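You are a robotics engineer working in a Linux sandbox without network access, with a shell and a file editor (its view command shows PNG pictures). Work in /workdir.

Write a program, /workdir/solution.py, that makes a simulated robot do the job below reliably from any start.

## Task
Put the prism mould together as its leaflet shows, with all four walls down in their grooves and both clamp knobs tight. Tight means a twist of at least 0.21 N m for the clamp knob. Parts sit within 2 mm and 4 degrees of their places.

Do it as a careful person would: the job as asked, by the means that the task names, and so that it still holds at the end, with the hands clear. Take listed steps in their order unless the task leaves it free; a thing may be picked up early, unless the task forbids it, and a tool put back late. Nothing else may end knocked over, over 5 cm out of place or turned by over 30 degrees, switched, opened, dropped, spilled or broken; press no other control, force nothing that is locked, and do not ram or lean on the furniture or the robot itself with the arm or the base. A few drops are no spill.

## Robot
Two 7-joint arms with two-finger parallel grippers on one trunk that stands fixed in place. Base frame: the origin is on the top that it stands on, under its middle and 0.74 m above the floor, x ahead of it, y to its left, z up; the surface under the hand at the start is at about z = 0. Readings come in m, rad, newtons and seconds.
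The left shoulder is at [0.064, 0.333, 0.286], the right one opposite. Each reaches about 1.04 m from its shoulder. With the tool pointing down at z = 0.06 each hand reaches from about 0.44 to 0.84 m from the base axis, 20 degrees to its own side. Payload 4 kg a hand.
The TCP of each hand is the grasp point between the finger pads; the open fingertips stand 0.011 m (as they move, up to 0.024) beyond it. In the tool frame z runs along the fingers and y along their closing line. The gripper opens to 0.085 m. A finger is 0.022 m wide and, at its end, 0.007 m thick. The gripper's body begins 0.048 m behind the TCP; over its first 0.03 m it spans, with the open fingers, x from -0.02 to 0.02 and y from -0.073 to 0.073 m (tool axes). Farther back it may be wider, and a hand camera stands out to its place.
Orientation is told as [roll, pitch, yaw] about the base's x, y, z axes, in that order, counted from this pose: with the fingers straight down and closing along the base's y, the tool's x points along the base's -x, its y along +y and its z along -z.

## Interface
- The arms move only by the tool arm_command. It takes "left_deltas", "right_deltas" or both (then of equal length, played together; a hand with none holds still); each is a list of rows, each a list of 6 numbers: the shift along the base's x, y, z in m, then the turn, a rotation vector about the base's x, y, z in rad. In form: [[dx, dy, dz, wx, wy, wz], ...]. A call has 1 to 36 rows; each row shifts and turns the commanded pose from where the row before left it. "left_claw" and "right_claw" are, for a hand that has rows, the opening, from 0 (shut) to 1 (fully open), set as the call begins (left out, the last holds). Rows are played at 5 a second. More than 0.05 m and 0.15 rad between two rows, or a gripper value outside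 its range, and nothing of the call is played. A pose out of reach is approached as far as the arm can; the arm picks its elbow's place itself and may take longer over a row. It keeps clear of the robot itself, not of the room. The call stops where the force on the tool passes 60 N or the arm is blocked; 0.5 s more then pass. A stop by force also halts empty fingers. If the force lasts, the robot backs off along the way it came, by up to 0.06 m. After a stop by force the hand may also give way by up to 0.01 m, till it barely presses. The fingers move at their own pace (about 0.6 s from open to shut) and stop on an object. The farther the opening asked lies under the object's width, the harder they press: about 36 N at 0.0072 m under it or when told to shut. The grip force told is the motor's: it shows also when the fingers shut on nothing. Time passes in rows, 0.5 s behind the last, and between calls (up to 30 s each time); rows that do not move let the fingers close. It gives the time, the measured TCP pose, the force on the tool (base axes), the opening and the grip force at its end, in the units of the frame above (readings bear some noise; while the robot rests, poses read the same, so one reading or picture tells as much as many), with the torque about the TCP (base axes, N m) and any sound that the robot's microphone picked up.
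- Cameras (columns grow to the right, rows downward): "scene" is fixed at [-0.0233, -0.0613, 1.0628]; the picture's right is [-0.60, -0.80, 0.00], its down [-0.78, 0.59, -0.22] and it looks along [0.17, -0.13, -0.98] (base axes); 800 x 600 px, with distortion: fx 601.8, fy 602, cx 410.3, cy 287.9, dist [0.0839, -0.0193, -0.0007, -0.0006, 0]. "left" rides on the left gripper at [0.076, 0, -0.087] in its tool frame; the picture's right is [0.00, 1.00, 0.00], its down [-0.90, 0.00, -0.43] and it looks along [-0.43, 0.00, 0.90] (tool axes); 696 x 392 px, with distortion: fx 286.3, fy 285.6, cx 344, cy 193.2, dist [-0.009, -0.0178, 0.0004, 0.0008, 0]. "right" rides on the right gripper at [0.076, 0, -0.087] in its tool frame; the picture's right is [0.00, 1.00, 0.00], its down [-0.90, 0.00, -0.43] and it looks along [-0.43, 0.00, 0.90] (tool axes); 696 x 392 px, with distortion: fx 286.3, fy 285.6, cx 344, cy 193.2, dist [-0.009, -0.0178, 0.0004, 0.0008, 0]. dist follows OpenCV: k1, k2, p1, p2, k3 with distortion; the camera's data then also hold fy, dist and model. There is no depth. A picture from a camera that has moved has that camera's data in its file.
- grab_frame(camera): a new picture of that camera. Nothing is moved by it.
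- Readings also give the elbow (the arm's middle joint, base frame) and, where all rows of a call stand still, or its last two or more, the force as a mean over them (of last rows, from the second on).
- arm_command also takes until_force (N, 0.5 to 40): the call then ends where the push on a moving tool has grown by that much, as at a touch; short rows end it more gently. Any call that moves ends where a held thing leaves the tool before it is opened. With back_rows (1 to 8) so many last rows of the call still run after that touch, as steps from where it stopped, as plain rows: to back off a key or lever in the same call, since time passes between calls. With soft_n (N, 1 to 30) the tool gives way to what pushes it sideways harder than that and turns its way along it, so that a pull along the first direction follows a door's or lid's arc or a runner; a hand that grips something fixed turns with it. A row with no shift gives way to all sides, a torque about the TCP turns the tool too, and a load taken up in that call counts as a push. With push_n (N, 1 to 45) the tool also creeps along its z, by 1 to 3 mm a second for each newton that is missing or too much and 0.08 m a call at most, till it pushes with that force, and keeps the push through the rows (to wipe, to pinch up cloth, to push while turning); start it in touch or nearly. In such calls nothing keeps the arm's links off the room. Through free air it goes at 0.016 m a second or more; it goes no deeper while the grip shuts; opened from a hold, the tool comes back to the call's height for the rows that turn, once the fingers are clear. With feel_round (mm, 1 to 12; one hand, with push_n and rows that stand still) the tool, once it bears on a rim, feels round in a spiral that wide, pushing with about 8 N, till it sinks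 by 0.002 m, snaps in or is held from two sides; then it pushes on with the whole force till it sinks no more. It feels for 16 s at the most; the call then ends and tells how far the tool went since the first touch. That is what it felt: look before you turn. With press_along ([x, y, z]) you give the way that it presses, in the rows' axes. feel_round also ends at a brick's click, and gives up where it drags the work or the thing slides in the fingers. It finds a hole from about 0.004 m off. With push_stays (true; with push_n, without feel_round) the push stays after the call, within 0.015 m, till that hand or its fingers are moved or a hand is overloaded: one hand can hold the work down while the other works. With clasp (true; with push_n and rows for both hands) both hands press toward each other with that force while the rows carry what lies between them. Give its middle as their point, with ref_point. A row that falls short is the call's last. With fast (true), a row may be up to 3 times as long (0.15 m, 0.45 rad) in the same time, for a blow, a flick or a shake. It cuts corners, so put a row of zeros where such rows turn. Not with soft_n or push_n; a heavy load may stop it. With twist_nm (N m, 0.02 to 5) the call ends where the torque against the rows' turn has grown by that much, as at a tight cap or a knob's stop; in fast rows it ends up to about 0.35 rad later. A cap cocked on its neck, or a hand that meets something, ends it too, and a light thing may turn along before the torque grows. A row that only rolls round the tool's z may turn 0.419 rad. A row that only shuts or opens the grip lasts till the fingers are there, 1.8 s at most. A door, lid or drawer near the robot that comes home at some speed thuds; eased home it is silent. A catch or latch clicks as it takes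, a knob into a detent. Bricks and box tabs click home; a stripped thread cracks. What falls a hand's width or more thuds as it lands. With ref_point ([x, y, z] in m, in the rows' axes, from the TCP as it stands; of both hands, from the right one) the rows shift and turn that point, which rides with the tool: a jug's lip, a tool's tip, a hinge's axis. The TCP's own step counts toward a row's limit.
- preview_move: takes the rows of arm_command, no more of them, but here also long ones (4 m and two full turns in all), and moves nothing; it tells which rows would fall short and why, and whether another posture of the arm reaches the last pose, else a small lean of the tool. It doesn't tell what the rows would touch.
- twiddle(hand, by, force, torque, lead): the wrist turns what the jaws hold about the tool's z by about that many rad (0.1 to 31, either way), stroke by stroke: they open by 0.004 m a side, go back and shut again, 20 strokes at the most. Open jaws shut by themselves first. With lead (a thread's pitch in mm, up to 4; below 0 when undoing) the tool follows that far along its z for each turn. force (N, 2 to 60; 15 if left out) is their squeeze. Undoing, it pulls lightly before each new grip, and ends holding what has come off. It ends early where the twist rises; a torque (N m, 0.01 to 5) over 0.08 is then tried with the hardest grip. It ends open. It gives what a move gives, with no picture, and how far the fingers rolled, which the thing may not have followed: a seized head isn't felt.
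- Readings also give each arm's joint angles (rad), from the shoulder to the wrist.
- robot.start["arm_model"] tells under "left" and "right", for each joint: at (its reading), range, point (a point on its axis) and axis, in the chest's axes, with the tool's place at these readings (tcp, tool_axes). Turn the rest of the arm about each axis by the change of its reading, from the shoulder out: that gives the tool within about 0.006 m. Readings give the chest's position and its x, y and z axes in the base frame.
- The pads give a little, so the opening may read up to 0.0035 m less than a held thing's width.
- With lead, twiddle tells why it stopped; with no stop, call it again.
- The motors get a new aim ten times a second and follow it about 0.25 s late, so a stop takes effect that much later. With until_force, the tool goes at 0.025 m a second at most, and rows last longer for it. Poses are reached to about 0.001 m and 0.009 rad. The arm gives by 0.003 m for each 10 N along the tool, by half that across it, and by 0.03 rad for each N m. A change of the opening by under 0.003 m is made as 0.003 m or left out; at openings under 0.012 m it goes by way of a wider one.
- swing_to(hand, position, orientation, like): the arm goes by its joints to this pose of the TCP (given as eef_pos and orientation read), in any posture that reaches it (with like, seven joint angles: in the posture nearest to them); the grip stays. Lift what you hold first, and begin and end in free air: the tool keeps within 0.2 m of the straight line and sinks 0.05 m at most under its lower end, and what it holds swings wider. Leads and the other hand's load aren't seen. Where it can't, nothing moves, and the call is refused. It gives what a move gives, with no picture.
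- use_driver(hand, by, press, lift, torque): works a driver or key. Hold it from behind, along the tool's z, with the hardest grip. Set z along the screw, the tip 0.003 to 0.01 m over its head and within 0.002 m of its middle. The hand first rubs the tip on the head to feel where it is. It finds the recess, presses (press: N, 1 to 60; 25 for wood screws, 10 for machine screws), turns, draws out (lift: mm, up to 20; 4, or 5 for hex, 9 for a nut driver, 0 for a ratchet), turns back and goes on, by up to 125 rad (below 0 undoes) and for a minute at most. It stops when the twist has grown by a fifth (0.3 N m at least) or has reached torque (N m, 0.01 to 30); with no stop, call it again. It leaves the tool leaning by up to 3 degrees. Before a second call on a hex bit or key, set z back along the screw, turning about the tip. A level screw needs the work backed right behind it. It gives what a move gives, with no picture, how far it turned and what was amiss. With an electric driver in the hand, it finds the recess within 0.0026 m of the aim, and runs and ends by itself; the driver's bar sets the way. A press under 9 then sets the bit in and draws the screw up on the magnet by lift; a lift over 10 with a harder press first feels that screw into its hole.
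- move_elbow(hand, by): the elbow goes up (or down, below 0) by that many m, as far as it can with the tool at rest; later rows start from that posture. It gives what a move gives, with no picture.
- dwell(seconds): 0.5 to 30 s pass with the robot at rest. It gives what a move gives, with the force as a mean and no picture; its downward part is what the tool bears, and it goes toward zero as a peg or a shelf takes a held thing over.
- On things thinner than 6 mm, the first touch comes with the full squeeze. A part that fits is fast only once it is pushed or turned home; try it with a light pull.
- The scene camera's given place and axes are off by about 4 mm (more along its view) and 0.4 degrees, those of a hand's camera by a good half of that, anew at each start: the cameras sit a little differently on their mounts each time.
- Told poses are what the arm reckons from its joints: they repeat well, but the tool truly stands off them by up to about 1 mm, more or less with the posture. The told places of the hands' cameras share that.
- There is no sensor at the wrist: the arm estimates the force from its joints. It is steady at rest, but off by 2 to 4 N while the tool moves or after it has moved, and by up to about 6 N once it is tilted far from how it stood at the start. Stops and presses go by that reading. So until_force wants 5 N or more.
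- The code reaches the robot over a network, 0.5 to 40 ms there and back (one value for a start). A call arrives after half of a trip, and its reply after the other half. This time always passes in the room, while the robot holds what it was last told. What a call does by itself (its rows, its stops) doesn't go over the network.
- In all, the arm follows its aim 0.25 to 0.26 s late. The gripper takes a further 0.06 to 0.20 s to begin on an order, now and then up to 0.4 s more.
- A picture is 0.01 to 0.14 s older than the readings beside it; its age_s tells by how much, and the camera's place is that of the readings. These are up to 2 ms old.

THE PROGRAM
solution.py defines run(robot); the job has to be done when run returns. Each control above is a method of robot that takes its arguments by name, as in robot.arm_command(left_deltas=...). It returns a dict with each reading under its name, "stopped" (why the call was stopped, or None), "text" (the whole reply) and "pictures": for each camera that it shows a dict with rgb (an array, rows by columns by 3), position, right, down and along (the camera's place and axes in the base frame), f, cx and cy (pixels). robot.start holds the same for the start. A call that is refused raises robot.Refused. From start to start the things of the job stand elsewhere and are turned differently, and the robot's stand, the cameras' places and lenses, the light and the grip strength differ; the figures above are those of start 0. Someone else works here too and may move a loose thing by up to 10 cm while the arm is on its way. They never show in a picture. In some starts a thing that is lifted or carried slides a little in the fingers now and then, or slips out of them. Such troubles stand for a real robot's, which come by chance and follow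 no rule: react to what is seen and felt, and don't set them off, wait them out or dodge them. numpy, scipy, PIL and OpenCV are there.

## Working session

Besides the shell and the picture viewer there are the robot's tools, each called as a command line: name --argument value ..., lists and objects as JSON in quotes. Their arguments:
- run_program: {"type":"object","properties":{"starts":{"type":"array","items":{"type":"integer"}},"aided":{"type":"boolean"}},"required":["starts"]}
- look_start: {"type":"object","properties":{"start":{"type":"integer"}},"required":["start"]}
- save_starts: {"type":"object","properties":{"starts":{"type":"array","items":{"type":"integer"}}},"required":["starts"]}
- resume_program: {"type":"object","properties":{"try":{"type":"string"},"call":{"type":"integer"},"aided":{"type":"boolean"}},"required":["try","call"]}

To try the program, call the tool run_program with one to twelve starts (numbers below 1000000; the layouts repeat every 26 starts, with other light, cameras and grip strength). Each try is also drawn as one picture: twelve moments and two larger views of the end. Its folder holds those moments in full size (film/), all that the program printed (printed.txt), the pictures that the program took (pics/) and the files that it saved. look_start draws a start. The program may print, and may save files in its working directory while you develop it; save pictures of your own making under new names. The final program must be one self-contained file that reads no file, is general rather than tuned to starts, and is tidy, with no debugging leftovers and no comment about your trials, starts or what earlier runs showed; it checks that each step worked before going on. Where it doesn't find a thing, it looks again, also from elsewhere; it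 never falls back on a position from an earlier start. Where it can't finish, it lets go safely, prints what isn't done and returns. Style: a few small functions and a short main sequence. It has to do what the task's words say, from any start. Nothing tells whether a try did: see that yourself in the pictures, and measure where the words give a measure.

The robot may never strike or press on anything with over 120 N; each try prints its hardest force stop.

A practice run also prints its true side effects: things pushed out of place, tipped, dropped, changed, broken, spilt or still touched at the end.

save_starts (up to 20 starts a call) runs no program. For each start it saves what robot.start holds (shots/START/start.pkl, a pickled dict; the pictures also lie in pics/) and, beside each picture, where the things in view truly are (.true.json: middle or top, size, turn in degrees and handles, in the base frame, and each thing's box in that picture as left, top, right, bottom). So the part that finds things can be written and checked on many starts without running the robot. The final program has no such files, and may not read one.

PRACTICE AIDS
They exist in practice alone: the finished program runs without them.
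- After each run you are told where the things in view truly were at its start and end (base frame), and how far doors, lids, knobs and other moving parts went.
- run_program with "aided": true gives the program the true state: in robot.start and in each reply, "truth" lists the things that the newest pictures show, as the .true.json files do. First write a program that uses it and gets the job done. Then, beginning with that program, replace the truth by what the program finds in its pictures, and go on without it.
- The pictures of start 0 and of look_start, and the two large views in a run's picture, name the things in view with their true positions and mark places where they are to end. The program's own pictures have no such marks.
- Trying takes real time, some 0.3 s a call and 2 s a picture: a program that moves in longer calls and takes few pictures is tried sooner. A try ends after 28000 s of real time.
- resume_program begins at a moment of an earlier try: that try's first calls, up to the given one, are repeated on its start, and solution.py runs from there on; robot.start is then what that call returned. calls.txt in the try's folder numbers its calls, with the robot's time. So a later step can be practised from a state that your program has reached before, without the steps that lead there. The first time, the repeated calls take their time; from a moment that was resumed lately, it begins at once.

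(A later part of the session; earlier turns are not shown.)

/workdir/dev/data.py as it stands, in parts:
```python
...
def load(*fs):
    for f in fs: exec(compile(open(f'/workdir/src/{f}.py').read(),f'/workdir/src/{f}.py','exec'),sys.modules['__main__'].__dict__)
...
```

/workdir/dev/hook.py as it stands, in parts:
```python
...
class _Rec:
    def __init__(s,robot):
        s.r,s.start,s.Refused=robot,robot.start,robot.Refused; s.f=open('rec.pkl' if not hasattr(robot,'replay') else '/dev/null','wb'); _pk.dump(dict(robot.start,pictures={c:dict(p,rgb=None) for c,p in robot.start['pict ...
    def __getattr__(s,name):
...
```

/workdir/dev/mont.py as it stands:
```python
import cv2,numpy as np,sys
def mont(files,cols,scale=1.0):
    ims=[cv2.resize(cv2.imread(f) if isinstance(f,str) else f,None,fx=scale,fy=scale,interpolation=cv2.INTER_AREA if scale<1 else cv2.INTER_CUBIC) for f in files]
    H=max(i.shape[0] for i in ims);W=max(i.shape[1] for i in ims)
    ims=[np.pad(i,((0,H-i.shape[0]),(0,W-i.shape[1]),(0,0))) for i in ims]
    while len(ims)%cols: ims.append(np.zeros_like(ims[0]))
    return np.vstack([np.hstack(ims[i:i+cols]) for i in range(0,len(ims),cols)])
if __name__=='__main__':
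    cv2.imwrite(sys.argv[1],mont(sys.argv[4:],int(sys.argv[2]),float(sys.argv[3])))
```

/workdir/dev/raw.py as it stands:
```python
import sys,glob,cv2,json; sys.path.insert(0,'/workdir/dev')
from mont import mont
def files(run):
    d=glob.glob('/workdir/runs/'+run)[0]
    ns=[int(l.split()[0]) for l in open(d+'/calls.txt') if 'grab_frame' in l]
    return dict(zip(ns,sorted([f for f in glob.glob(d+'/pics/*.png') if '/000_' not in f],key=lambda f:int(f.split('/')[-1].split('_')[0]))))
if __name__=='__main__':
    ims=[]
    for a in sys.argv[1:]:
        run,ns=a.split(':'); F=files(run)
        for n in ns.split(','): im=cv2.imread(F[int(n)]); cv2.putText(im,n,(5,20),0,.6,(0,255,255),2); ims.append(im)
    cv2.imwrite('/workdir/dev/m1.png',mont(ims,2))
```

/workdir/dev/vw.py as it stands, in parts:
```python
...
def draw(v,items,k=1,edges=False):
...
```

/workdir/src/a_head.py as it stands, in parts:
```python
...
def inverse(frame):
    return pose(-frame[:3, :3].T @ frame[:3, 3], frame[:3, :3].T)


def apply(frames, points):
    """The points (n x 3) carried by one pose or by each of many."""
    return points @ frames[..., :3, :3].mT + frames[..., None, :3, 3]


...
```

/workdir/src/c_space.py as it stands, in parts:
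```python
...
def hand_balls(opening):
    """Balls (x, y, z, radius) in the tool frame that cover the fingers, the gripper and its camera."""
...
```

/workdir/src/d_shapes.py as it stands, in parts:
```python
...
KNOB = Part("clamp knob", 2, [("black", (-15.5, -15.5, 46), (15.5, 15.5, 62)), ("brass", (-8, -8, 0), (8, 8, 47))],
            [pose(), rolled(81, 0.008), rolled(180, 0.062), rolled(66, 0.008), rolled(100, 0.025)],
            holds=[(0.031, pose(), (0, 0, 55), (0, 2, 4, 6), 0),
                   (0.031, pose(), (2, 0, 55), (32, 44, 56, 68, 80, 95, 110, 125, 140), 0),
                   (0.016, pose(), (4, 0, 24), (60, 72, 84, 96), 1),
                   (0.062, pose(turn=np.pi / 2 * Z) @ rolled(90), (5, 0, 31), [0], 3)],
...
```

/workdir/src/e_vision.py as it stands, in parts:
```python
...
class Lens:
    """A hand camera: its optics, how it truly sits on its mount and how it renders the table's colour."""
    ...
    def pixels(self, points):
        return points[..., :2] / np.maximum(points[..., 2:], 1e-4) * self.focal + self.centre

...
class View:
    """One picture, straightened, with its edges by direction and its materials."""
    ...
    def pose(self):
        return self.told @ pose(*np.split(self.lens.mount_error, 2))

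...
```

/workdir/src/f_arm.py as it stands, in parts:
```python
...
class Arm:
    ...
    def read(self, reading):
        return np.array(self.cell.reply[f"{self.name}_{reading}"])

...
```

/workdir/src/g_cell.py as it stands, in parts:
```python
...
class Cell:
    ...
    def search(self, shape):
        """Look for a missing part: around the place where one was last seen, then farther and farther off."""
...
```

run_program --starts '[2,20,23,9]' --aided true

```text
start 2: the program ran to its end; ended at 723 s after 426 calls; force stops 0; side effects: pm base was pushed out of place; picture: runs/018_start2/film.png
truly, at the start (base frame, m): grooved end plate middle [0.262, -0.353, 0.02], turned -77.0 degrees; grooved end plate middle [0.176, -0.572, 0.02], turned -167.0 degrees; mould wall middle [0.295, 0.229, 0.02], turned -86.0 degrees; mould wall middle [0.353, 0.041, 0.02], turned -173.0 degrees; mould wall middle [0.425, 0.187, 0.02], turned -180.0 degrees; mould wall middle [0.461, 0.064, 0.02], turned -93.0 degrees; clamp knob middle [0.402, -0.56, 0.012], turned 34.0 degrees; clamp knob middle [0.454, -0.313, 0.012], turned 23.0 degrees; prism mould leaflet middle [0.591, -0.16, 0.133], turned -89.0 degrees; knob peg block middle [0.312, -0.519, 0.013], turned -114.0 degrees; mortar prism middle [0.65, 0.296, 0.02], turned -85.0 degrees; mortar prism middle [0.65, 0.358, 0.02], turned -92.0 degrees; prism mould base middle [0.305, -0.12, 0.014], turned -90.0 degrees
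truly, at the end (base frame, m): grooved end plate middle [0.314, -0.084, 0.03], turned 87.0 degrees; grooved end plate middle [0.305, -0.284, 0.03], turned -93.0 degrees; mould wall middle [0.196, 0.198, 0.02], turned -158.0 degrees; mould wall middle [0.384, -0.187, 0.03], turned -93.0 degrees; mould wall middle [0.425, 0.187, 0.02], turned -180.0 degrees; mould wall middle [0.58, -0.519, 0.02], turned 66.0 degrees; clamp knob middle [0.402, -0.56, 0.012], turned 34.0 degrees; clamp knob middle [0.454, -0.313, 0.012], turned 23.0 degrees
Not done: wall 2, wall 3, wall 4, the left knob, the right knob. t=722 setbacks=16

start 20: the program ran to its end; ended at 804 s after 487 calls; force stops 0; side effects: none; picture: runs/018_start20/film.png
truly, at the start (base frame, m): grooved end plate middle [0.383, -0.464, 0.02], turned 80.0 degrees; grooved end plate middle [0.222, -0.699, 0.02], turned -89.0 degrees; mould wall middle [0.214, 0.063, 0.02], turned -140.0 degrees; mould wall middle [0.464, -0.074, 0.02], turned -89.0 degrees; mould wall middle [0.418, 0.022, 0.02], turned -97.0 degrees; mould wall middle [0.096, -0.116, 0.02], turned 38.0 degrees; clamp knob middle [0.2, -0.513, 0.012], turned -125.0 degrees; clamp knob middle [0.443, -0.312, 0.012], turned 45.0 degrees; prism mould base middle [0.305, -0.22, 0.014], turned -90.0 degrees; prism mould leaflet middle [0.599, -0.332, 0.133], turned -87.0 degrees; knob peg block middle [0.305, -0.61, 0.013], turned -90.0 degrees; mortar prism middle [0.65, 0.196, 0.02], turned -85.0 degrees
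truly, at the end (base frame, m): grooved end plate middle [0.305, -0.121, 0.03], turned 90.0 degrees; grooved end plate middle [0.305, -0.32, 0.03], turned -90.0 degrees; mould wall middle [0.281, -0.22, 0.03], turned -90.0 degrees; mould wall middle [0.38, -0.22, 0.03], turned -90.0 degrees; mould wall middle [0.33, -0.22, 0.03], turned -90.0 degrees; mould wall middle [0.23, -0.22, 0.03], turned 90.0 degrees; clamp knob middle [0.2, -0.513, 0.012], turned -125.0 degrees; clamp knob middle [0.278, -0.093, 0.022], turned 42.0 degrees
Not done: the left knob, the right knob. t=804 setbacks=14

start 23: the program ran to its end; ended at 968 s after 570 calls; force stops 0; side effects: none; picture: runs/018_start23/film.png
truly, at the start (base frame, m): grooved end plate middle [0.356, -0.414, 0.02], turned 81.0 degrees; grooved end plate middle [0.388, -0.498, 0.02], turned 80.0 degrees; mould wall middle [0.063, -0.1, 0.02], turned -176.0 degrees; mould wall middle [0.174, 0.031, 0.02], turned -139.0 degrees; mould wall middle [0.3, 0.062, 0.02], turned -86.0 degrees; mould wall middle [0.371, 0.016, 0.02], turned -90.0 degrees; clamp knob middle [0.168, -0.654, 0.012], turned 178.0 degrees; clamp knob middle [0.305, -0.681, 0.012], turned -31.0 degrees; prism mould leaflet middle [0.605, -0.18, 0.133], turned -91.0 degrees; prism mould base middle [0.305, -0.22, 0.014], turned -90.0 degrees; knob peg block middle [0.305, -0.61, 0.013], turned -90.0 degrees; mortar prism middle [0.65, 0.196, 0.02], turned -85.0 degrees
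truly, at the end (base frame, m): grooved end plate middle [0.305, -0.319, 0.03], turned -90.0 degrees; grooved end plate middle [0.305, -0.12, 0.03], turned 90.0 degrees; mould wall middle [0.231, -0.22, 0.03], turned -90.0 degrees; mould wall middle [0.33, -0.22, 0.03], turned -90.0 degrees; mould wall middle [0.28, -0.22, 0.03], turned -90.0 degrees; mould wall middle [0.38, -0.22, 0.03], turned -90.0 degrees; clamp knob middle [0.168, -0.654, 0.012], turned 178.0 degrees; clamp knob middle [0.358, -0.071, 0.017], turned 145.0 degrees
Not done: the left knob, the right knob. t=967 setbacks=17

start 9: the program ran to its end; ended at 2 s after 1 calls; force stops 0; side effects: none; picture: runs/018_start9/film.png
truly, at the start (base frame, m): grooved end plate middle [0.335, -0.457, 0.02], turned 74.0 degrees; grooved end plate middle [0.295, -0.745, 0.02], turned -124.0 degrees; mould wall middle [0.305, 0.016, 0.02], turned -77.0 degrees; mould wall middle [0.077, -0.117, 0.02], turned 90.0 degrees; mould wall middle [0.196, 0.081, 0.02], turned -59.0 degrees; mould wall middle [0.4, 0.041, 0.02], turned -78.0 degrees; clamp knob middle [0.179, -0.598, 0.012], turned -127.0 degrees; clamp knob middle [0.429, -0.373, 0.012], turned -77.0 degrees; prism mould leaflet middle [0.598, -0.191, 0.133], turned -90.0 degrees; knob peg block middle [0.305, -0.61, 0.013], turned -90.0 degrees; prism mould base middle [0.305, -0.22, 0.014], turned -90.0 degrees; mortar prism middle [0.65, 0.196, 0.02], turned -85.0 degrees; mortar prism middle [0.65, 0.258, 0.02], turned -92.0 degrees
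truly, at the end (base frame, m): grooved end plate middle [0.335, -0.457, 0.02], turned 74.0 degrees; grooved end plate middle [0.295, -0.745, 0.02], turned -124.0 degrees; mould wall middle [0.305, 0.016, 0.02], turned -77.0 degrees; mould wall middle [0.077, -0.117, 0.02], turned 90.0 degrees; mould wall middle [0.196, 0.081, 0.02], turned -59.0 degrees; mould wall middle [0.4, 0.041, 0.02], turned -78.0 degrees; clamp knob middle [0.179, -0.598, 0.012], turned -127.0 degrees; clamp knob middle [0.429, -0.373, 0.012], turned -77.0 degrees; prism mould leaflet middle [0.598, -0.191, 0.133], turned -90.0 degrees; knob peg block middle [0.305, -0.61, 0.013], turned -90.0 degrees; prism mould base middle [0.305, -0.22, 0.014], turned -90.0 degrees; mortar prism middle [0.65, 0.196, 0.02], turned -85.0 degrees
Stopping: the left arm was stopped: it fell short. t=1 setbacks=0
Not done: the left end plate, the right end plate, wall 1, wall 2, wall 3, wall 4, the left knob, the right knob. t=1 setbacks=1
```

```bash
cd /workdir; grep -v 'found\|detect' runs/018_start2/log.txt | cut -c1-170 | sed -n 20,62p; grep '!!' runs/018_start2[03]/log.txt | cut -c15-150
```

```text
113   212   inspect [ 0.09 -0.03 -0.11 -0.16  0.    1.08] 0.0108 end plate at [307.8 -20.6 130.3] yaw -0.6 tilt 0.0 | err [0.8 0.4 0.3] yaw 90.0 tilt 0
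117   218   inspect [-0.06  0.19  0.05 -0.74  0.22 -2.64] 0.0108 end plate at [307.7 -20.9  54.5] yaw -0.4 tilt 0.0 | err [0.7 0.1 0.5] yaw 90.0 tilt 0
117   218   base [ 306.32 -120.06   -0.13] [ 0.2  -0.07] -90.53
119   221   touch [ 0.34 -0.13 21.69  0.16  2.67  2.26] [-1.3  0.1 -5.4]
119   221 !! Trying again: the end plate did not go in.
122   226   inspect [ 0.   -0.14 -0.06  0.06  0.27  1.74] 0.0108 end plate at [308.  -20.9 145.2] yaw -0.5 tilt 0.0 | err [1.  0.1 0.2] yaw 90.0 tilt 0
125   230   inspect [ 0.16  0.05 -0.05 -0.19  0.11 -0.86] 0.0108 end plate at [163.3 155.2 106.7] yaw 30.8 tilt 0.0 | err [0.3 0.2 0.7] yaw 121.0 tilt 0
128   237   touch [ 0.03 -0.03  6.72  3.06 -2.69 -1.56] [ 1.1  1.8 -5.6]
128   237   let go [160. 160.   0.] [ 0.03 -0.03  0.72  3.06 -2.69 -1.56]
130   243 take right end plate [ 262.34 -353.2    20.  ] grasp 4 tilt 12 [ 0.03  0.52 -0.    2.38  0.09  0.45  0.1 ]
136   253   confirm 0.72 end plate at [ 262.  -352.8   20. ] yaw -167.5 tilt 0.0 | err [-0.   0.2 -0. ] yaw -77.0 tilt 0
140   259   confirm 0.76 end plate at [ 262. -353.   20.] yaw -167.6 tilt 0.0 | err [-0.  0.  0.] yaw -77.0 tilt 0
143   266   width 0.0108 42.0
145   267   inspect [-0.04  0.16 -0.07 -0.78 -1.23 -3.27] 0.0108 end plate at [ 261.5 -352.8  107.2] yaw -167.8 tilt 0.4 | err [0.5 0.2 0.2] yaw -78.0 tilt 0
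148   273   inspect [-0.19 -0.07 -0.09  0.08 -0.27  1.68] 0.0108 end plate at [308.  -20.8 129.8] yaw -0.7 tilt 0.2 | err [1.  0.2 0.8] yaw 90.0 tilt 0
152   279   inspect [-0.03  0.1  -0.11 -0.2  -0.43 -1.02] 0.0108 end plate at [307.5 -21.   54.6] yaw -0.6 tilt 0.2 | err [ 0.5 -0.   0.6] yaw 90.0 tilt 0
152   279   base [ 305.76 -120.13   -0.07] [0.71 0.01] -90.26
154   283   touch [-0.18 -0.06  4.69  1.04 -1.91  2.85] [ 0.5  2.4 -7.2]
154   283   inserted [-0.18 -0.06  0.69  1.04 -1.91  2.85] [ 0.5  2.4 -7.2]
154   283   let go [306.23 -15.12   9.86] [-0.18 -0.06  0.69  1.04 -1.91  2.85]
158   290   confirm 0.79 end plate at [306.3 -20.3  30.2] yaw -0.0 tilt 0.3 | err [1.3 0.7 0.2] yaw 90.0 tilt 0
158   290 take right end plate [162.82 155.28  20.  ] grasp 0 tilt 12 [ 1.45  0.69 -0.    1.87  0.37  0.47  1.9 ]
163   295   confirm 0.78 end plate at [163.3 155.5  20. ] yaw 30.9 tilt 0.0 | err [0.3 0.5 0. ] yaw 121.0 tilt 0
167   301   confirm 0.80 end plate at [163.2 155.5  20. ] yaw 30.9 tilt 0.0 | err [0.2 0.5 0. ] yaw 121.0 tilt 0
170   308   width 0.0108 41.7
172   309   inspect [-0.2  -0.   -0.23 -1.65 -0.12  2.06] 0.0108 end plate at [163.  155.4 106.8] yaw 30.8 tilt 0.1 | err [ 1.   0.4 -0.2] yaw 121.0 tilt 0
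176   318   inspect [ 0.23  0.08  3.77  0.74 -9.19  2.33] 0.0108 end plate at [ 305.4 -219.9  125.3] yaw 179.8 tilt 0.3 | err [ 0.4  0.1 -0.7] yaw -90.0 tilt 1
180   324   inspect [ 0.01 -0.1  -0.03  0.99  0.    1.76] 0.0108 end plate at [ 305.4 -218.9   54.3] yaw 179.7 tilt 0.2 | err [ 0.4  0.1 -0.7] yaw -90.0 tilt 1
180   324   base [ 306.43 -119.77    0.15] [-0.1  -0.06] -90.32
182   326   touch [-0.07  0.07 20.74 -2.25  3.28 -0.41] [-0.3  0.6 -7.8]
182   326 !! Trying again: the end plate did not go in.
185   332   inspect [ 0.06  0.   -0.28 -1.25  0.2  -2.72] 0.0108 end plate at [ 306.6 -219.   144.6] yaw 179.9 tilt 0.1 | err [-0.4  0.  -0.4] yaw -90.0 tilt 0
188   334   inspect [ 0.02  0.03 -0.2  -0.89  0.36  0.45] 0.0108 end plate at [ 305.9 -219.1  130. ] yaw 179.9 tilt 0.1 | err [-0.1 -0.1 -0. ] yaw -90.0 tilt 0
192   339   inspect [ 0.02 -0.02 -0.11 -0.31  0.41  0.27] 0.0108 end plate at [ 305.6 -218.8   54.9] yaw 179.9 tilt 0.2 | err [ 0.6  0.2 -0.1] yaw -90.0 tilt 0
192   339   base [ 306.19 -119.76    0.32] [-0.08 -0.15] -90.32
194   344   touch [-0.31  0.34  3.98 -4.23  2.21  2.8 ] [ 0.4  3.5 -8. ]
194   344   inserted [-0.32 -0.76 -0.02 -4.23  2.21  2.8 ] [ 0.4  3.5 -8. ]
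194   344   let go [ 305.6  -224.76   10.31] [-0.32 -0.76 -0.02 -4.23  2.21  2.8 ]
198   350   confirm 0.58 end plate at [ 305.6 -219.8   30. ] yaw 179.8 tilt 0.2 | err [0.6 0.2 0. ] yaw -90.0 tilt 0
198   350 take right wall [354.15  41.97  20.  ] grasp 0 tilt 12 [ 0.81  0.83 -0.    1.55 -0.16  0.93 -0.57]
203   357   confirm 0.77 wall at [354.7  41.4  20. ] yaw -173.2 tilt 0.0 | err [1.7 0.4 0. ] yaw -173.0 tilt 0
207   363   confirm 0.82 wall at [353.1  41.1  20. ] yaw -173.3 tilt 0.0 | err [0.1 0.1 0. ] yaw -173.0 tilt 0
210   370   width 0.01 41.4
20/log.txt:108   204 !! Trying again: the end plate is not where it was.
20/log.txt:254   447 !! Trying again: the clamp knob lies otherwise than was thought.
20/log.txt:260   462 !! Trying again: the clamp knob lies otherwise than was thought.
20/log.txt:324   578 !! Trying again: the clamp knob did not get tight.
20/log.txt:341   604 !! Trying again: the clamp knob did not get tight.
20/log.txt:357   626 !! Trying again: the clamp knob did not get tight.
20/log.txt:373   648 !! Trying again: the clamp knob did not get tight.
20/log.txt:389   670 !! Trying again: the clamp knob did not get tight.
20/log.txt:405   692 !! Trying again: the clamp knob did not get tight.
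20/log.txt:421   713 !! Trying again: the clamp knob did not get tight.
20/log.txt:437   735 !! Trying again: the clamp knob did not get tight.
20/log.txt:453   757 !! Trying again: the clamp knob did not get tight.
20/log.txt:469   779 !! Trying again: the clamp knob did not get tight.
20/log.txt:485   801 !! Trying again: the clamp knob did not get tight.
20/log.txt:487   804 !! Not done: the left knob, the right knob.
23/log.txt:102   216 !! Trying again: the end plate is not where it was.
23/log.txt:130   275 !! Trying again: the end plate slipped out.
23/log.txt:206   402 !! Trying again: the right arm was stopped: stopped in row 5 (right hand): the held thing left the tool; the comman
23/log.txt:226   431 !! Trying again: the right arm was stopped: stopped (right hand): the held thing left the tool; the commanded pose 
23/log.txt:376   695 !! Trying again: the clamp knob did not get tight.
23/log.txt:393   722 !! Trying again: the clamp knob did not get tight.
23/log.txt:409   744 !! Trying again: the clamp knob did not get tight.
23/log.txt:425   766 !! Trying again: the clamp knob did not get tight.
23/log.txt:441   788 !! Trying again: the clamp knob did not get tight.
23/log.txt:457   810 !! Trying again: the clamp knob did not get tight.
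23/log.txt:473   832 !! Trying again: the clamp knob did not get tight.
23/log.txt:489   854 !! Trying again: the clamp knob did not get tight.
23/log.txt:505   877 !! Trying again: the clamp knob did not get tight.
23/log.txt:521   899 !! Trying again: the clamp knob did not get tight.
23/log.txt:537   921 !! Trying again: the clamp knob did not get tight.
23/log.txt:553   943 !! Trying again: the clamp knob did not get tight.
23/log.txt:569   965 !! Trying again: the clamp knob did not get tight.
23/log.txt:570   968 !! Not done: the left knob, the right knob.
```

```bash
cd /workdir && grep -v 'found\|detect' runs/018_start2/log.txt | cut -c1-170 | sed -n '1,19p;63,112p'; cd dev;  OMP_NUM_THREADS=1 python3 pics.py 2 018_start2:117
```

```text
 59   105 calibrated left [-1.16  0.97  2.74 -3.4   0.62  0.43] base at [ 305.8 -119.8    5.2] yaw -89.9 tilt 0.0 | err [ 0.8  0.2 -8.8] yaw -90.0 tilt 0
 70   129 calibrated right [ 0.82  2.57  2.68 -1.62 -1.79 -1.36] base at [ 306.  -119.6    5.2] yaw -90.2 tilt 0.0 | err [ 1.   0.4 -8.8] yaw -90.0 tilt 0
 70   129 take right end plate [ 175.26 -571.55   20.  ] grasp 0 tilt 12 [-1.14  0.57 -0.    2.21 -0.08  0.57 -0.14]
 76   159   confirm 0.68 end plate at [ 175.9 -572.7   20. ] yaw 102.7 tilt 0.0 | err [-0.1 -0.7  0. ] yaw -167.0 tilt 0
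 80   165   confirm 0.71 end plate at [ 175.7 -572.7   20. ] yaw 102.7 tilt 0.0 | err [-0.3 -0.7  0. ] yaw -167.0 tilt 0
 83   172   width 0.0108 41.4
 85   172   inspect [ 0.32  0.28 -0.12 -0.77 -0.42 -0.7 ] 0.0108 end plate at [ 175.7 -572.4  106.4] yaw 102.7 tilt 0.1 | err [-0.3 -0.4 -0.6] yaw -167.0 tilt 0
 89   181   inspect [-0.24 -0.13 -0.15  0.26 -0.02  1.39] 0.0108 end plate at [306.6 -20.  130. ] yaw -0.4 tilt 0.2 | err [ 0.6 -0.  -0. ] yaw 90.0 tilt 0
 93   186   inspect [ 0.05  0.15 -0.13 -0.33 -0.99 -1.32] 0.0108 end plate at [306.  -19.9  55.1] yaw -0.4 tilt 0.2 | err [1.  0.1 0.1] yaw 90.0 tilt 0
 93   186   base [ 306.5  -120.26   -0.1 ] [0.01 0.03] -90.31
 95   189   touch [ 0.07 -0.02 21.25  5.61  1.58 -3.61] [-0.5  1.9 -7.1]
 95   189 !! Trying again: the end plate did not go in.
 98   194   inspect [ 0.05 -0.21 -0.19 -0.15 -0.91  1.47] 0.0108 end plate at [307.  -21.6 145.1] yaw -0.6 tilt 0.4 | err [1.  0.4 0.1] yaw 90.0 tilt 0
101   197   inspect [ 0.03 -0.02 -0.1  -0.18 -0.07  0.25] 0.0108 end plate at [307.5 -20.4 130.2] yaw -0.2 tilt 0.1 | err [0.5 0.6 0.2] yaw 90.0 tilt 0
105   202   inspect [-0.09  0.21  0.03 -0.65 -0.22 -1.96] 0.0108 end plate at [307.6 -20.5  55. ] yaw -0.0 tilt 0.1 | err [0.6 0.5 1. ] yaw 90.0 tilt 0
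105   202   base [ 306.64 -119.87   -0.12] [ 0.2  -0.17] -90.60
107   205   touch [-0.01 -0.2  21.62  4.78  5.17  3.53] [-0.8  1.1 -6.7]
107   205 !! Trying again: the end plate did not go in.
110   210   inspect [ 0.05 -0.14 -0.04 -0.38  0.15  1.6 ] 0.0108 end plate at [307.6 -20.9 145. ] yaw -0.5 tilt 0.1 | err [ 0.6  0.1 -0. ] yaw 90.0 tilt 0
212   371   inspect [-0.07  0.23  0.01  0.05 -0.06  1.14] 0.01 wall at [353.4  40.5 106.9] yaw -173.3 tilt 0.1 | err [ 0.4 -0.5 -0.1] yaw -173.0 tilt 0
215   376   inspect [1.05 0.04 3.61 0.47 2.95 1.88] 0.01 wall at [ 381.3 -119.8  148.4] yaw -90.3 tilt 0.4 | err [0.3 0.2 0.4] yaw -90.0 tilt 0
219   382   inspect [ 0.02 -0.08  0.03  0.21  0.75  1.03] 0.01 wall at [ 381.2 -120.    77.3] yaw -90.4 tilt 0.2 | err [ 1.2 -0.   0.3] yaw -90.0 tilt 0
219   382   base [ 306.   -119.41   -0.08] [0.14 0.03] -90.20
221   388   touch [-0.39 -0.34  4.72  1.78 -3.05 -2.37] [-1.7  2.2 -3.3]
221   388   inserted [-0.39 -0.34  0.72  1.78 -3.05 -2.37] [-1.7  2.2 -3.3]
221   388   let go [ 381.   -119.67    9.92] [-0.39 -0.34  0.72  1.78 -3.05 -2.37]
225   395   confirm 0.76 wall at [ 381.3 -120.6   27.4] yaw -90.4 tilt 1.3 | err [ 1.3 -0.6 -2.6] yaw -90.0 tilt 0
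225   395 take right wall [463.38  64.55  20.  ] grasp 0 tilt 12 [ 0.85  1.   -0.    1.15  0.14  1.16  0.6 ]
230   402   confirm 0.77 wall at [462.3  63.5  20. ] yaw -93.1 tilt 0.0 | err [ 1.3 -0.5 -0. ] yaw -93.0 tilt 0
234   408   confirm 0.82 wall at [462.1  63.6  20. ] yaw -93.1 tilt 0.0 | err [ 1.1 -0.4 -0. ] yaw -93.0 tilt 0
237   414   width 0.01 42.2
239   415   inspect [-0.27  0.99  0.02  0.81  0.21  4.88] 0.01 wall at [462.2  63.9 106.5] yaw -93.3 tilt 0.1 | err [ 1.2 -0.1 -0.5] yaw -93.0 tilt 0
242   419   inspect [0.52 0.07 3.25 0.18 6.63 0.41] 0.01 wall at [ 330.8 -119.5  149. ] yaw -90.4 tilt 0.5 | err [ 0.8 -0.5 -4. ] yaw -90.0 tilt 0
246   424   inspect [ 0.04  0.07 -0.01  0.17  0.24 -0.35] 0.01 wall at [ 330.5 -119.6   77.4] yaw -90.4 tilt 0.2 | err [ 0.5 -0.6 -3.6] yaw -90.0 tilt 0
246   424   base [ 305.92 -119.7     0.11] [ 0.37 -0.13] -90.17
248   431   inserted [ 0.65  0.17 -3.51  3.44 -1.96 -3.41] [-2.9  0.3 -0.8]
248   431   let go [ 330.92 -119.77   10.11] [ 0.65  0.17 -3.51  3.44 -1.96 -3.41]
252   438   confirm 0.78 wall at [ 331.6 -119.8   27.3] yaw -90.5 tilt 2.0 | err [ 1.6 -0.8 -2.7] yaw -90.0 tilt 0
252   438 !! Trying again: the wall does not sit in its place.
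252   438 take right wall [ 331.63 -119.84   27.28] grasp 0 tilt 14 [ 0.82  0.63 -0.    2.03  0.29  0.67  0.49]
257   447   confirm 0.82 wall at [ 331.4 -121.5   20. ] yaw -90.5 tilt 0.0 | err [  1.4  -2.5 -10. ] yaw -90.0 tilt 0
261   453   confirm 0.67 wall at [ 331.5 -121.2   20. ] yaw -90.5 tilt 0.0 | err [  1.5  -2.2 -10. ] yaw -90.0 tilt 0
265   459 !! Trying again: the right arm was stopped: stopped in row 2 (right hand): the force on the tool changed by as much as was asked; the commanded pose now lies on
268   464   inspect [ 1.36  0.04 -4.8  -0.04 78.94  0.49] 0.01 wall at [ 327.1 -126.7  148.4] yaw -89.1 tilt 7.1 | err [ 1.1 -0.7 -5.6] yaw -89.0 tilt 8
271   467   inspect [-0.03 -0.05  0.   -0.5   0.02  1.59] 0.01 wall at [ 330.5 -119.3  152.5] yaw -90.2 tilt 0.2 | err [ 0.5 -0.3 -5.5] yaw -90.0 tilt 2
275   472   inspect [ 0.02 -0.04 -0.02 -0.1  -0.13  0.64] 0.01 wall at [ 330.8 -120.1   77.7] yaw -90.2 tilt 0.2 | err [-0.2 -1.1 -5.3] yaw -90.0 tilt 2
275   472   base [ 304.26 -122.4     0.19] [ 0.12 -0.12] -90.77
277   478   inserted [ -0.35  -0.02  -4.08 -14.04   0.59   1.78] [ 0.2 -0.8 -1.4]
277   478   let go [ 329.26 -122.74   10.18] [ -0.35  -0.02  -4.08 -14.04   0.59   1.78]
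281   485   confirm 0.77 wall at [ 328.9 -120.5   27.7] yaw -90.4 tilt 2.7 | err [-0.1  1.5 -2.3] yaw -90.0 tilt 0
281   485 !! Trying again: the wall does not sit in its place.
281   485 take right wall [ 328.94 -120.51   27.75] grasp 0 tilt 14 [ 0.81  0.64 -0.    2.    0.24  0.71  0.56]
286   494   confirm 0.86 wall at [ 329.1 -119.3   27. ] yaw -90.5 tilt 4.1 | err [ 0.1  2.7 -3. ] yaw -90.0 tilt 0
290   500   confirm 0.82 wall at [ 329.7 -122.1   26.9] yaw -90.5 tilt 1.7 | err [ 0.7 -0.1 -3.1] yaw -90.0 tilt 0
290   500 !! Trying again: the wall lies otherwise than was thought.
291   504 take right wall [ 329.72 -122.06   26.92] grasp 0 tilt 11 [ 0.8   0.6  -0.    2.08  0.26  0.6   0.53]
296   513   confirm 0.88 wall at [ 329.9 -121.7   26.3] yaw -90.4 tilt 3.3 | err [ 0.9  0.3 -3.7] yaw -90.0 tilt 0
300   519   confirm 0.80 wall at [ 329.4 -123.4   26.6] yaw -90.5 tilt 0.6 | err [ 0.4 -1.4 -3.4] yaw -90.0 tilt 0
304   525 !! Trying again: the right arm was stopped: stopped in row 2 (right hand): the force on the tool changed by as much as was asked; the commanded pose now lies on
308   532   inspect [  1.03   0.19   0.74   0.59 -90.89  -1.41] 0.01 wall at [ 331.2 -200.    94.4] yaw -90.2 tilt 1.0 | err [ 0.2  0.  -4.6] yaw -90.0 tilt 25
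311   534   inspect [-0.04 -0.17 -0.   -0.1  -0.16 -2.2 ] 0.01 wall at [ 329.  -122.5  152.9] yaw -90.8 tilt 0.2 | err [-0.   0.5 -4.1] yaw -91.0 tilt 26
315   540   inspect [-0.01 -0.05  0.   -0.03 -0.2  -1.02] 0.01 wall at [ 329.3 -122.6   78.1] yaw -90.7 tilt 0.2 | err [ 0.3  0.4 -3.9] yaw -91.0 tilt 26
315   540   base [ 303.34 -122.66   -0.06] [-0.    0.02] -91.04
317   543   touch [-0.22 -0.48 33.56 -7.4   1.85  0.33] [-0.1  2.2 -5.2]
317   543 !! Trying again: the wall did not go in.
320   550   inspect [ 0.16  0.01 -0.01  0.01  0.6   0.32] 0.01 wall at [ 328.  -122.4  179.9] yaw -91.1 tilt 0.2 | err [ 0.   0.6 -1.1] yaw -91.0 tilt 25
323   552   inspect [  4.05   0.33   4.14   2.46 286.09   0.72] 0.01 wall at [ 328.7 -125.2  147.7] yaw -91.1 tilt 16.4 | err [ 0.7 -2.2 -3.3] yaw -91.0 tilt 25
327   558   inspect [-0.75  0.19 -6.11  1.92 -0.78  4.5 ] 0.01 wall at [ 328.  -121.5   83.9] yaw -91.5 tilt 0.2 | err [-0.  -0.5  2.9] yaw -91.0 tilt 9
327   558   base [ 300.78 -122.57    0.04] [-0.07 -0.01] -90.42Traceback (most recent call last):
  File "/workdir/dev/pics.py", line 29, in <module>
    run,ns=a.split(':'); ims+=collect(run,[int(n) for n in ns.split(',')],k)
                              ~~~~~~~^^^^^^^^^^^^^^^^^^^^^^^^^^^^^^^^^^^^^^^
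  File "/workdir/dev/pics.py", line 21, in collect
    try: S.run(Fake(d,max(ns)))
               ~~~~^^^^^^^^^^^
  File "/workdir/dev/replay.py", line 8, in __init__
    def __init__(s,d,n): s.f=open(d+'/rec.pkl','rb'); s.start=pickle.load(s.f); s.n=n; s.pics=list(files(d.split('/')[-1]).values()); [p.update(rgb=cv2.imread(f'{d}/pics/000_{c}.png')[...,::-1].copy()) for c,p in s.start['pictures'].items()]
                             ~~~~^^^^^^^^^^^^^^^^^^^
FileNotFoundError: [Errno 2] No such file or directory: '/workdir/runs/018_start2/rec.pkl'
```

View /workdir/dev/m1.png

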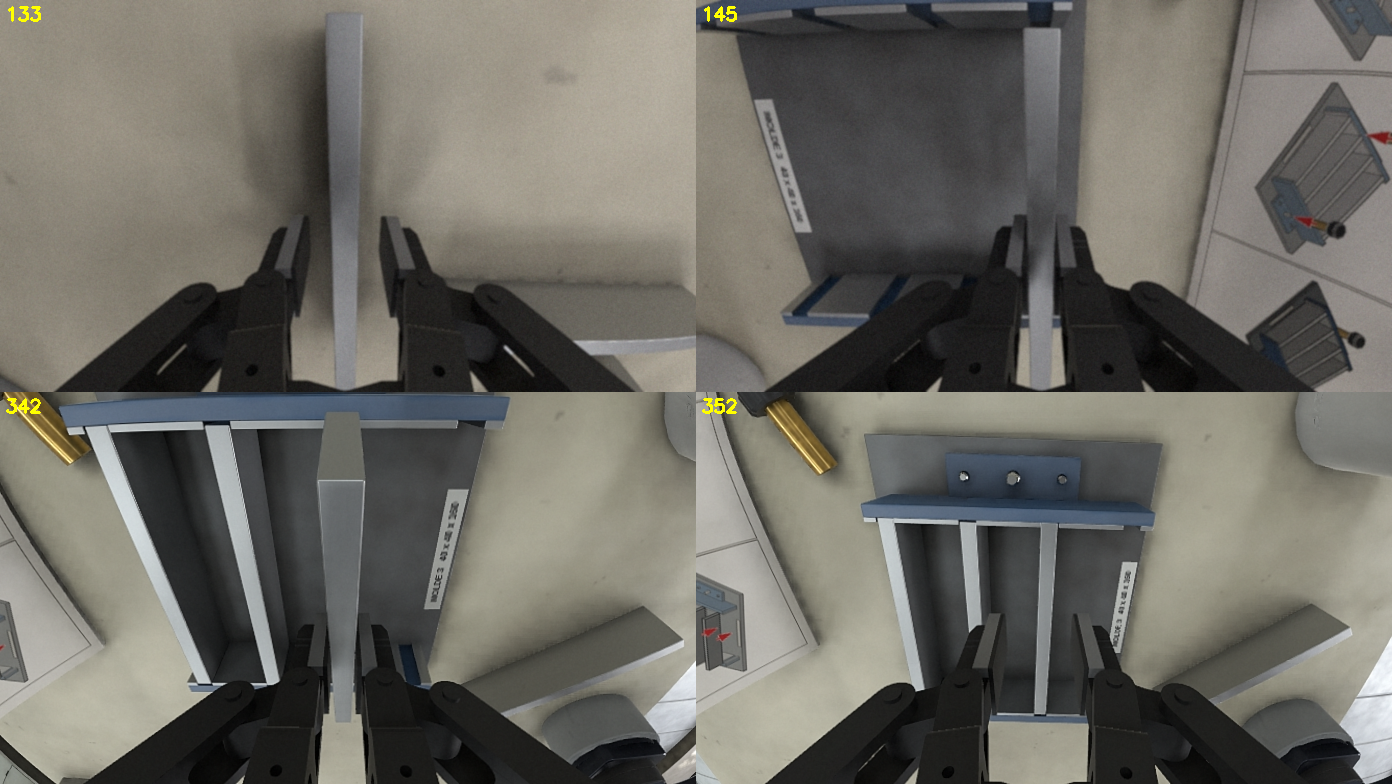

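```bash
cd /workdir && ls -la runs/018_start*/ | grep -v film; du -sh runs/018_start*/pics runs/017_start*/pics; for r in runs/018_start2*; do grep -c grab $r/calls.txt; ls $r/pics/*.png | wc -l; done;  grep -v 'found\|detect' runs/018_start20/log.txt | cut -c1-190 | sed -n '/^249/,/^326/p' | head -50
```

```text
runs/018_start2/:
total 1460
drwxr-xr-x  4 agent agent    4096 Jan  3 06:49 .
drwxr-xr-x 46 agent agent    4096 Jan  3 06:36 ..
-rw-r--r--  1 agent agent    9169 Jan  1  1970 calls.txt
-rw-r--r--  1 agent agent   18046 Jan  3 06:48 log.txt
drwxr-xr-x  2 agent agent   12288 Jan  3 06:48 pics
-rw-r--r--  1 agent agent      83 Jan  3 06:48 printed.txt
-rw-r--r--  1 agent agent   72600 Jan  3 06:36 solution.py

runs/018_start20/:
total 1356
drwxr-xr-x  4 agent agent    4096 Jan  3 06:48 .
drwxr-xr-x 46 agent agent    4096 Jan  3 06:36 ..
-rw-r--r--  1 agent agent   10506 Jan  1  1970 calls.txt
-rw-r--r--  1 agent agent   22014 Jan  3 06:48 log.txt
drwxr-xr-x  2 agent agent    4096 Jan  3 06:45 pics
-rw-r--r--  1 agent agent      59 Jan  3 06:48 printed.txt
-rw-r--r--  1 agent agent   72600 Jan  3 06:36 solution.py

runs/018_start23/:
total 1372
drwxr-xr-x  4 agent agent    4096 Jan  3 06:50 .
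drwxr-xr-x 46 agent agent    4096 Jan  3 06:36 ..
-rw-r--r--  1 agent agent   12334 Jan  1  1970 calls.txt
-rw-r--r--  1 agent agent   25908 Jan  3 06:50 log.txt
drwxr-xr-x  2 agent agent    4096 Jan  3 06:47 pics
-rw-r--r--  1 agent agent      59 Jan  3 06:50 printed.txt
-rw-r--r--  1 agent agent   72600 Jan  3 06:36 solution.py

runs/018_start9/:
total 960
drwxr-xr-x  4 agent agent   4096 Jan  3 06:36 .
drwxr-xr-x 46 agent agent   4096 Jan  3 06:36 ..
-rw-r--r--  1 agent agent     20 Jan  1  1970 calls.txt
-rw-r--r--  1 agent agent    458 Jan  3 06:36 log.txt
drwxr-xr-x  2 agent agent   4096 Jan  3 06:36 pics
-rw-r--r--  1 agent agent    195 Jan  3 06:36 printed.txt
-rw-r--r--  1 agent agent  72600 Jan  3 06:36 solution.py
36M	runs/018_start2/pics
22M	runs/018_start20/pics
28M	runs/018_start23/pics
1.4M	runs/018_start9/pics
49M	runs/017_start2/pics
35M	runs/017_start20/pics
41M	runs/017_start23/pics
91
94
64
67
75
78
```

```bash
cd /workdir && sed -i "s/not hasattr(robot,'replay')/type(robot).__name__!='Fake'/" dev/hook.py; cat > dev/lg <<'P'
#!/bin/bash
awk -v a=$2 -v b=$3 '$1>=a && $1<=b' /workdir/runs/$1/log.txt | grep -v "${4:-found}" | sed 's/  */ /g;s/\[ /[/g' | cut -c1-200
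P
chmod +x dev/lg; dev/lg 018_start20 245 312; dev/lg 018_start23 315 364; python3 dev/raw.py 018_start2:93,117
```

```text
250 440 confirm 0.60 clamp knob at [199.6 -512.8 11.4] yaw -153.6 tilt 82.2 | err [-0.4 0.2 -0.6] yaw -125.0 tilt 81
254 447 confirm 0.51 clamp knob at [193.7 -510. 9.3] yaw 134.6 tilt 78.9 | err [-6.3 3. -2.7] yaw -125.0 tilt 81
254 447 !! Trying again: the clamp knob lies otherwise than was thought.
255 451 take right clamp knob [193.68 -509.97 9.27] grasp 12 tilt 23 [-0.68 0.68 -0. 2.17 0.24 0.68 0.18]
260 462 confirm 0.70 clamp knob at [195.7 -511.6 7. ] yaw 153.8 tilt 86.0 | err [-4.3 1.4 -5. ] yaw -125.0 tilt 81
260 462 !! Trying again: the clamp knob lies otherwise than was thought.
260 462 take right clamp knob [443.03 -312.12 11.9 ] grasp 13 tilt 26 [-0.28 0.83 -0. 1.75 -0.41 0.94 2.59]
265 478 confirm 0.77 clamp knob at [442.8 -311.7 11.1] yaw 148.0 tilt 83.1 | err [-0.2 0.3 -0.9] yaw 45.0 tilt 81
269 484 confirm 0.79 clamp knob at [442.7 -311.5 11.3] yaw 129.9 tilt 82.1 | err [-0.3 0.5 -0.7] yaw 45.0 tilt 81
272 491 width 0.0296 28.3
274 492 inspect [0.36 -0.41 0. -0.03 0.01 0.33] 0.0296 clamp knob at [442.4 -311.1 98.2] yaw 107.2 tilt 82.1 | err [0.4 -0.1 -0.8] yaw 45.0 tilt 81
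278 503 inspect [0.08 -0.07 -0.02 -0.13 0.09 1.19] 0.0296 clamp knob at [339.9 19.8 117.8] yaw 144.1 tilt 0.1 | err [-0.1 -0.2 -0.2] yaw 122.0 tilt 1
281 510 touch [0.43 -0.02 5.82 1.24 0.53 -1.47] [-3.2 -1.6 2.3]
281 510 let go [340. 20. 0.] [0.43 -0.02 -0.18 1.24 0.53 -1.47]
283 516 take right clamp knob [340. 20. 31.] grasp 1 tilt 0 [0.89 0.64 -0. 1.83 0. 0.67 1.36]
288 526 confirm 0.62 clamp knob at [341. 18.9 25.9] yaw 127.7 tilt 0.6 | err [1. -1.1 -5.1] yaw 122.0 tilt 0
292 532 confirm 0.76 clamp knob at [340.7 19. 27.6] yaw 139.9 tilt 0.5 | err [0.7 -1. -3.4] yaw 122.0 tilt 0
295 539 width 0.0315 32.6
297 540 inspect [-1.48 -0.17 4.13 -1.71 64.15 1.79] 0.0315 clamp knob at [342.9 16.4 115.1] yaw 129.2 tilt 3.3 | err [2.9 -3.6 -7.9] yaw 122.0 tilt 0
300 544 inspect [-0.09 0.11 -0.01 0.03 -0.08 -0. ] 0.0312 clamp knob at [305.5 -85. 140.7] yaw 89.9 tilt 0.3 | err [-0.5 -5. -7.3] yaw 80.0 tilt 4
305 550 inspect [-0. -0.21 0.02 0.03 -0.08 -0.02] 0.0312 clamp knob at [305.2 -114.9 65.7] yaw 90.0 tilt 0.2 | err [0.2 -4.9 -7.3] yaw 80.0 tilt 3
305 550 base [304.83 -220.1 -0.26] [0.35 0. ] -90.05
307 554 touch [0.01 -0.09 7.95 -0.04 -2.55 1.78] [-1.2 2.1 1.3]
307 554 inserted [0.01 -0.09 3.95 -0.04 -2.55 1.78] [-1.2 2.1 1.3]
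307 554 let go [304.93 -115.09 15.7 ] [0.01 -0.09 3.95 -0.04 -2.55 1.78]
310 559 twiddle 0.0 the jaws are shut, and hold nothing [304.8 -113.9 91.5] [0.005, -0.061, -1.567]
312 562 twiddle 0.0 the jaws are shut, and hold nothing [304.8 -113.9 91.5] [0.005, -0.061, -1.567]
317 592 confirm 0.66 clamp knob at [309.1 -678.7 9.9] yaw 79.8 tilt 81.5 | err [4.1 2.3 -2.1] yaw -31.0 tilt 81
321 598 confirm 0.71 clamp knob at [308.2 -679.2 10.9] yaw 6.3 tilt 80.2 | err [3.2 1.8 -1.1] yaw -31.0 tilt 81
324 605 width 0.0295 22.3
326 606 inspect [-3. -0.16 -1.11 -0.74 -32.87 1.78] 0.0295 clamp knob at [309.4 -678.1 98.9] yaw 49.8 tilt 82.0 | err [4.4 2.9 -0.1] yaw -31.0 tilt 81
330 615 inspect [-0.29 0.07 -0.04 0.01 0.12 -0.02] 0.0295 clamp knob at [340.1 -799.5 117.9] yaw 32.8 tilt 0.2 | err [1.1 1.5 -5.1] yaw 10.0 tilt 2
333 622 let go [340. -800. 0.] [0.08 -0.48 -4.35 2.99 1.49 -0.15]
335 628 take right clamp knob [340. -800. 31.] grasp 0 tilt 0 [-1.04 0.81 -0. 1.45 0. 0.88 -1.53]
339 637 confirm 0.67 clamp knob at [338. -801.4 28.5] yaw 23.6 tilt 0.5 | err [1. 0.6 -2.5] yaw 10.0 tilt 0
343 643 confirm 0.66 clamp knob at [338.3 -801.3 28.4] yaw 25.8 tilt 0.8 | err [1.3 0.7 -2.6] yaw 10.0 tilt 0
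346 651 width 0.0295 27.0
348 652 inspect [-1.79 0.34 3.2 3.72 57.37 1.54] 0.0295 clamp knob at [340.7 -798.6 117. ] yaw 32.7 tilt 3.0 | err [3.7 3.4 -6. ] yaw 10.0 tilt 0
352 661 inspect [0.33 -0.29 3.53 -0.96 -40.53 -0.18] 0.0295 clamp knob at [332. -98.5 137.2] yaw -90.6 tilt 2.2 | err [0. -3.5 -6.8] yaw -113.0 tilt 3
357 668 inspect [-0.05 -0.12 -0. 0.05 0.03 -0.01] 0.0295 clamp knob at [305.5 -115.5 65.8] yaw -90.5 tilt 0.2 | err [-0.5 -3.5 -7.2] yaw -113.0 tilt 1
357 668 base [304.3 -219.66 0.01] [0.07 -0. ] -90.15
359 671 touch [-0.47 -0.05 8.51 1.39 -1.36 1.06] [-0.1 0.1 1.6]
359 671 inserted [-0.47 -0.05 4.51 1.39 -1.36 1.06] [-0.1 0.1 1.6]
359 671 let go [304.58 -114.66 16. ] [-0.47 -0.05 4.51 1.39 -1.36 1.06]
362 676 twiddle 0.0 the jaws are shut, and hold nothing [304.4 -114.3 95. ] [0.005, -0.016, -1.569]
364 679 twiddle 0.0 the jaws are shut, and hold nothing [304.4 -114.3 95. ] [0.005, -0.016, -1.569]
```

View /workdir/dev/m1.png

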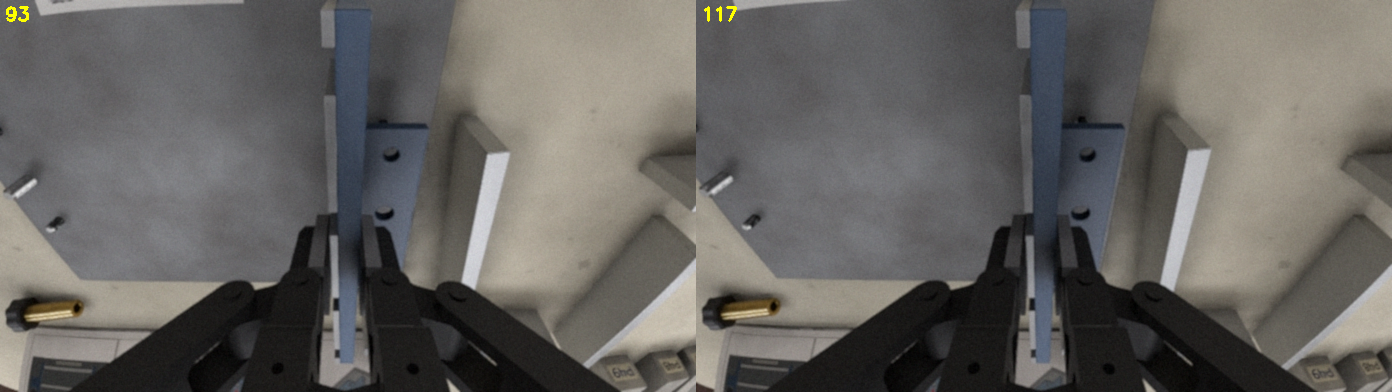

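```bash
cd /workdir/dev && cat ../runs/018_start2/pics/$(ls ../runs/018_start2/pics | grep json | sed -n 20p) | head -c 700; echo; grep calibrated ../runs/018_start2*/log.txt | cut -c1-170; cat > jv.py <<'P'
from vw import *
from raw import files
import re
_L={}
def jview(run,n,w=0.03):
    f=files(run)[n]; p=json.load(open(f[:-3]+'json')); p['rgb']=cv2.imread(f)[...,::-1].copy(); h=f.split('_')[-1][:-4]
    if (run,h) not in _L:
        l=_L[run,h]=M.Lens(p); l.mount_error=np.array(re.search('calibrated '+h+r' \[(.*?)\]',open(glob.glob('/workdir/runs/'+run)[0]+'/log.txt').read())[1].split(),float)/1000
        p0=json.load(open(f.rsplit('/',1)[0]+f'/000_{h}.json')); p0['rgb']=cv2.imread(f.rsplit('/',1)[0]+f'/000_{h}.png')[...,::-1].copy(); M.View(p0,l,np.zeros((0,4)),[])
    l=_L[run,h]; b=M.hand_balls(w); b[:,:3]=M.apply(M.inverse(CAM@M.pose(*np.split(l.mount_error,2))),b[:,:3])
    return M.View(p,l,b,M.MAST)
s_=np.sin(.4436); c_=np.cos(.4436); CAM=M.pose([.076,0,-.087],np.array([[0,1,0],[-c_,0,-s_],[-s_,0,c_]]).T)
def crop(v,items,P,k,size):
    u=(v.lens.pixels(M.apply(M.inverse(v.pose),np.array(P)[None]))[0]+.5)*k; return cv2.getRectSubPix(draw(v,items,k),size,tuple(u))
P
cat > t17.py <<'P'
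from jv import *
ims=[]
for run,n,w,T in [('018_start20',288,.05,pose([.34,.02,0])),('018_start20',292,.05,pose([.34,.02,0])),('018_start20',297,.031,pose([.34,.02,.092])),('018_start23',343,.05,pose([.337,-.802,0])),('018_start20',278,.031,pose([.34,.02,.087]))]:
    v=jview(run,n,w); ims.append(crop(v,[(KNOB,T)],T[:3,3]+.04*Z,3,(460,520)))
v=jview('018_start20',254,.05); ims.append(crop(v,[],[.2,-.513,.012],3,(460,520)))
cv2.imwrite('m1.png',np.uint8(255*(mont(ims,3)/255)**.65))
P
python3 t17.py
```

```text
{"position": [0.2116, -0.6644, 0.1994], "right": [-0.9748, -0.2228, -0.003], "down": [-0.1785, 0.773, 0.6089], "along": [-0.1333, 0.5941, -0.7933], "f": 286.3, "cx": 344.0, "cy": 193.2, "fy": 285.6, "dist": [-0.009, -0.0178, 0.0004, 0.0008, 0], "model": "radial", "age_s": 0.044}
../runs/018_start2/log.txt: 59   105 calibrated left [-1.16  0.97  2.74 -3.4   0.62  0.43] base at [ 305.8 -119.8    5.2] yaw -89.9 tilt 0.0 | err [ 0.8  0.2 -8.8] yaw -9
../runs/018_start2/log.txt: 70   129 calibrated right [ 0.82  2.57  2.68 -1.62 -1.79 -1.36] base at [ 306.  -119.6    5.2] yaw -90.2 tilt 0.0 | err [ 1.   0.4 -8.8] yaw -
../runs/018_start20/log.txt: 57   102 calibrated left [ 1.2   0.92 -0.51 -1.35 -0.93 -1.28] base at [ 305.5 -221.     5.2] yaw -90.1 tilt 0.0 | err [ 0.5 -1.  -8.8] yaw -
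../runs/018_start20/log.txt: 71   128 calibrated right [ 2.24  0.06 -3.83 -0.28  0.46 -0.7 ] base at [ 305.4 -219.8    5.2] yaw -90.0 tilt 0.0 | err [ 0.4  0.2 -8.8] yaw 
../runs/018_start23/log.txt: 53   111 calibrated left [ 0.49  0.64 -2.35  3.35 -1.53 -0.59] base at [ 304.8 -219.3    5.2] yaw -90.1 tilt 0.0 | err [-0.2  0.7 -8.8] yaw -
../runs/018_start23/log.txt: 65   135 calibrated right [-0.72 -0.14  0.26 -1.41 -3.07 -1.09] base at [ 305.1 -219.7    5.2] yaw -90.0 tilt 0.0 | err [ 0.1  0.3 -8.8] yaw 
```

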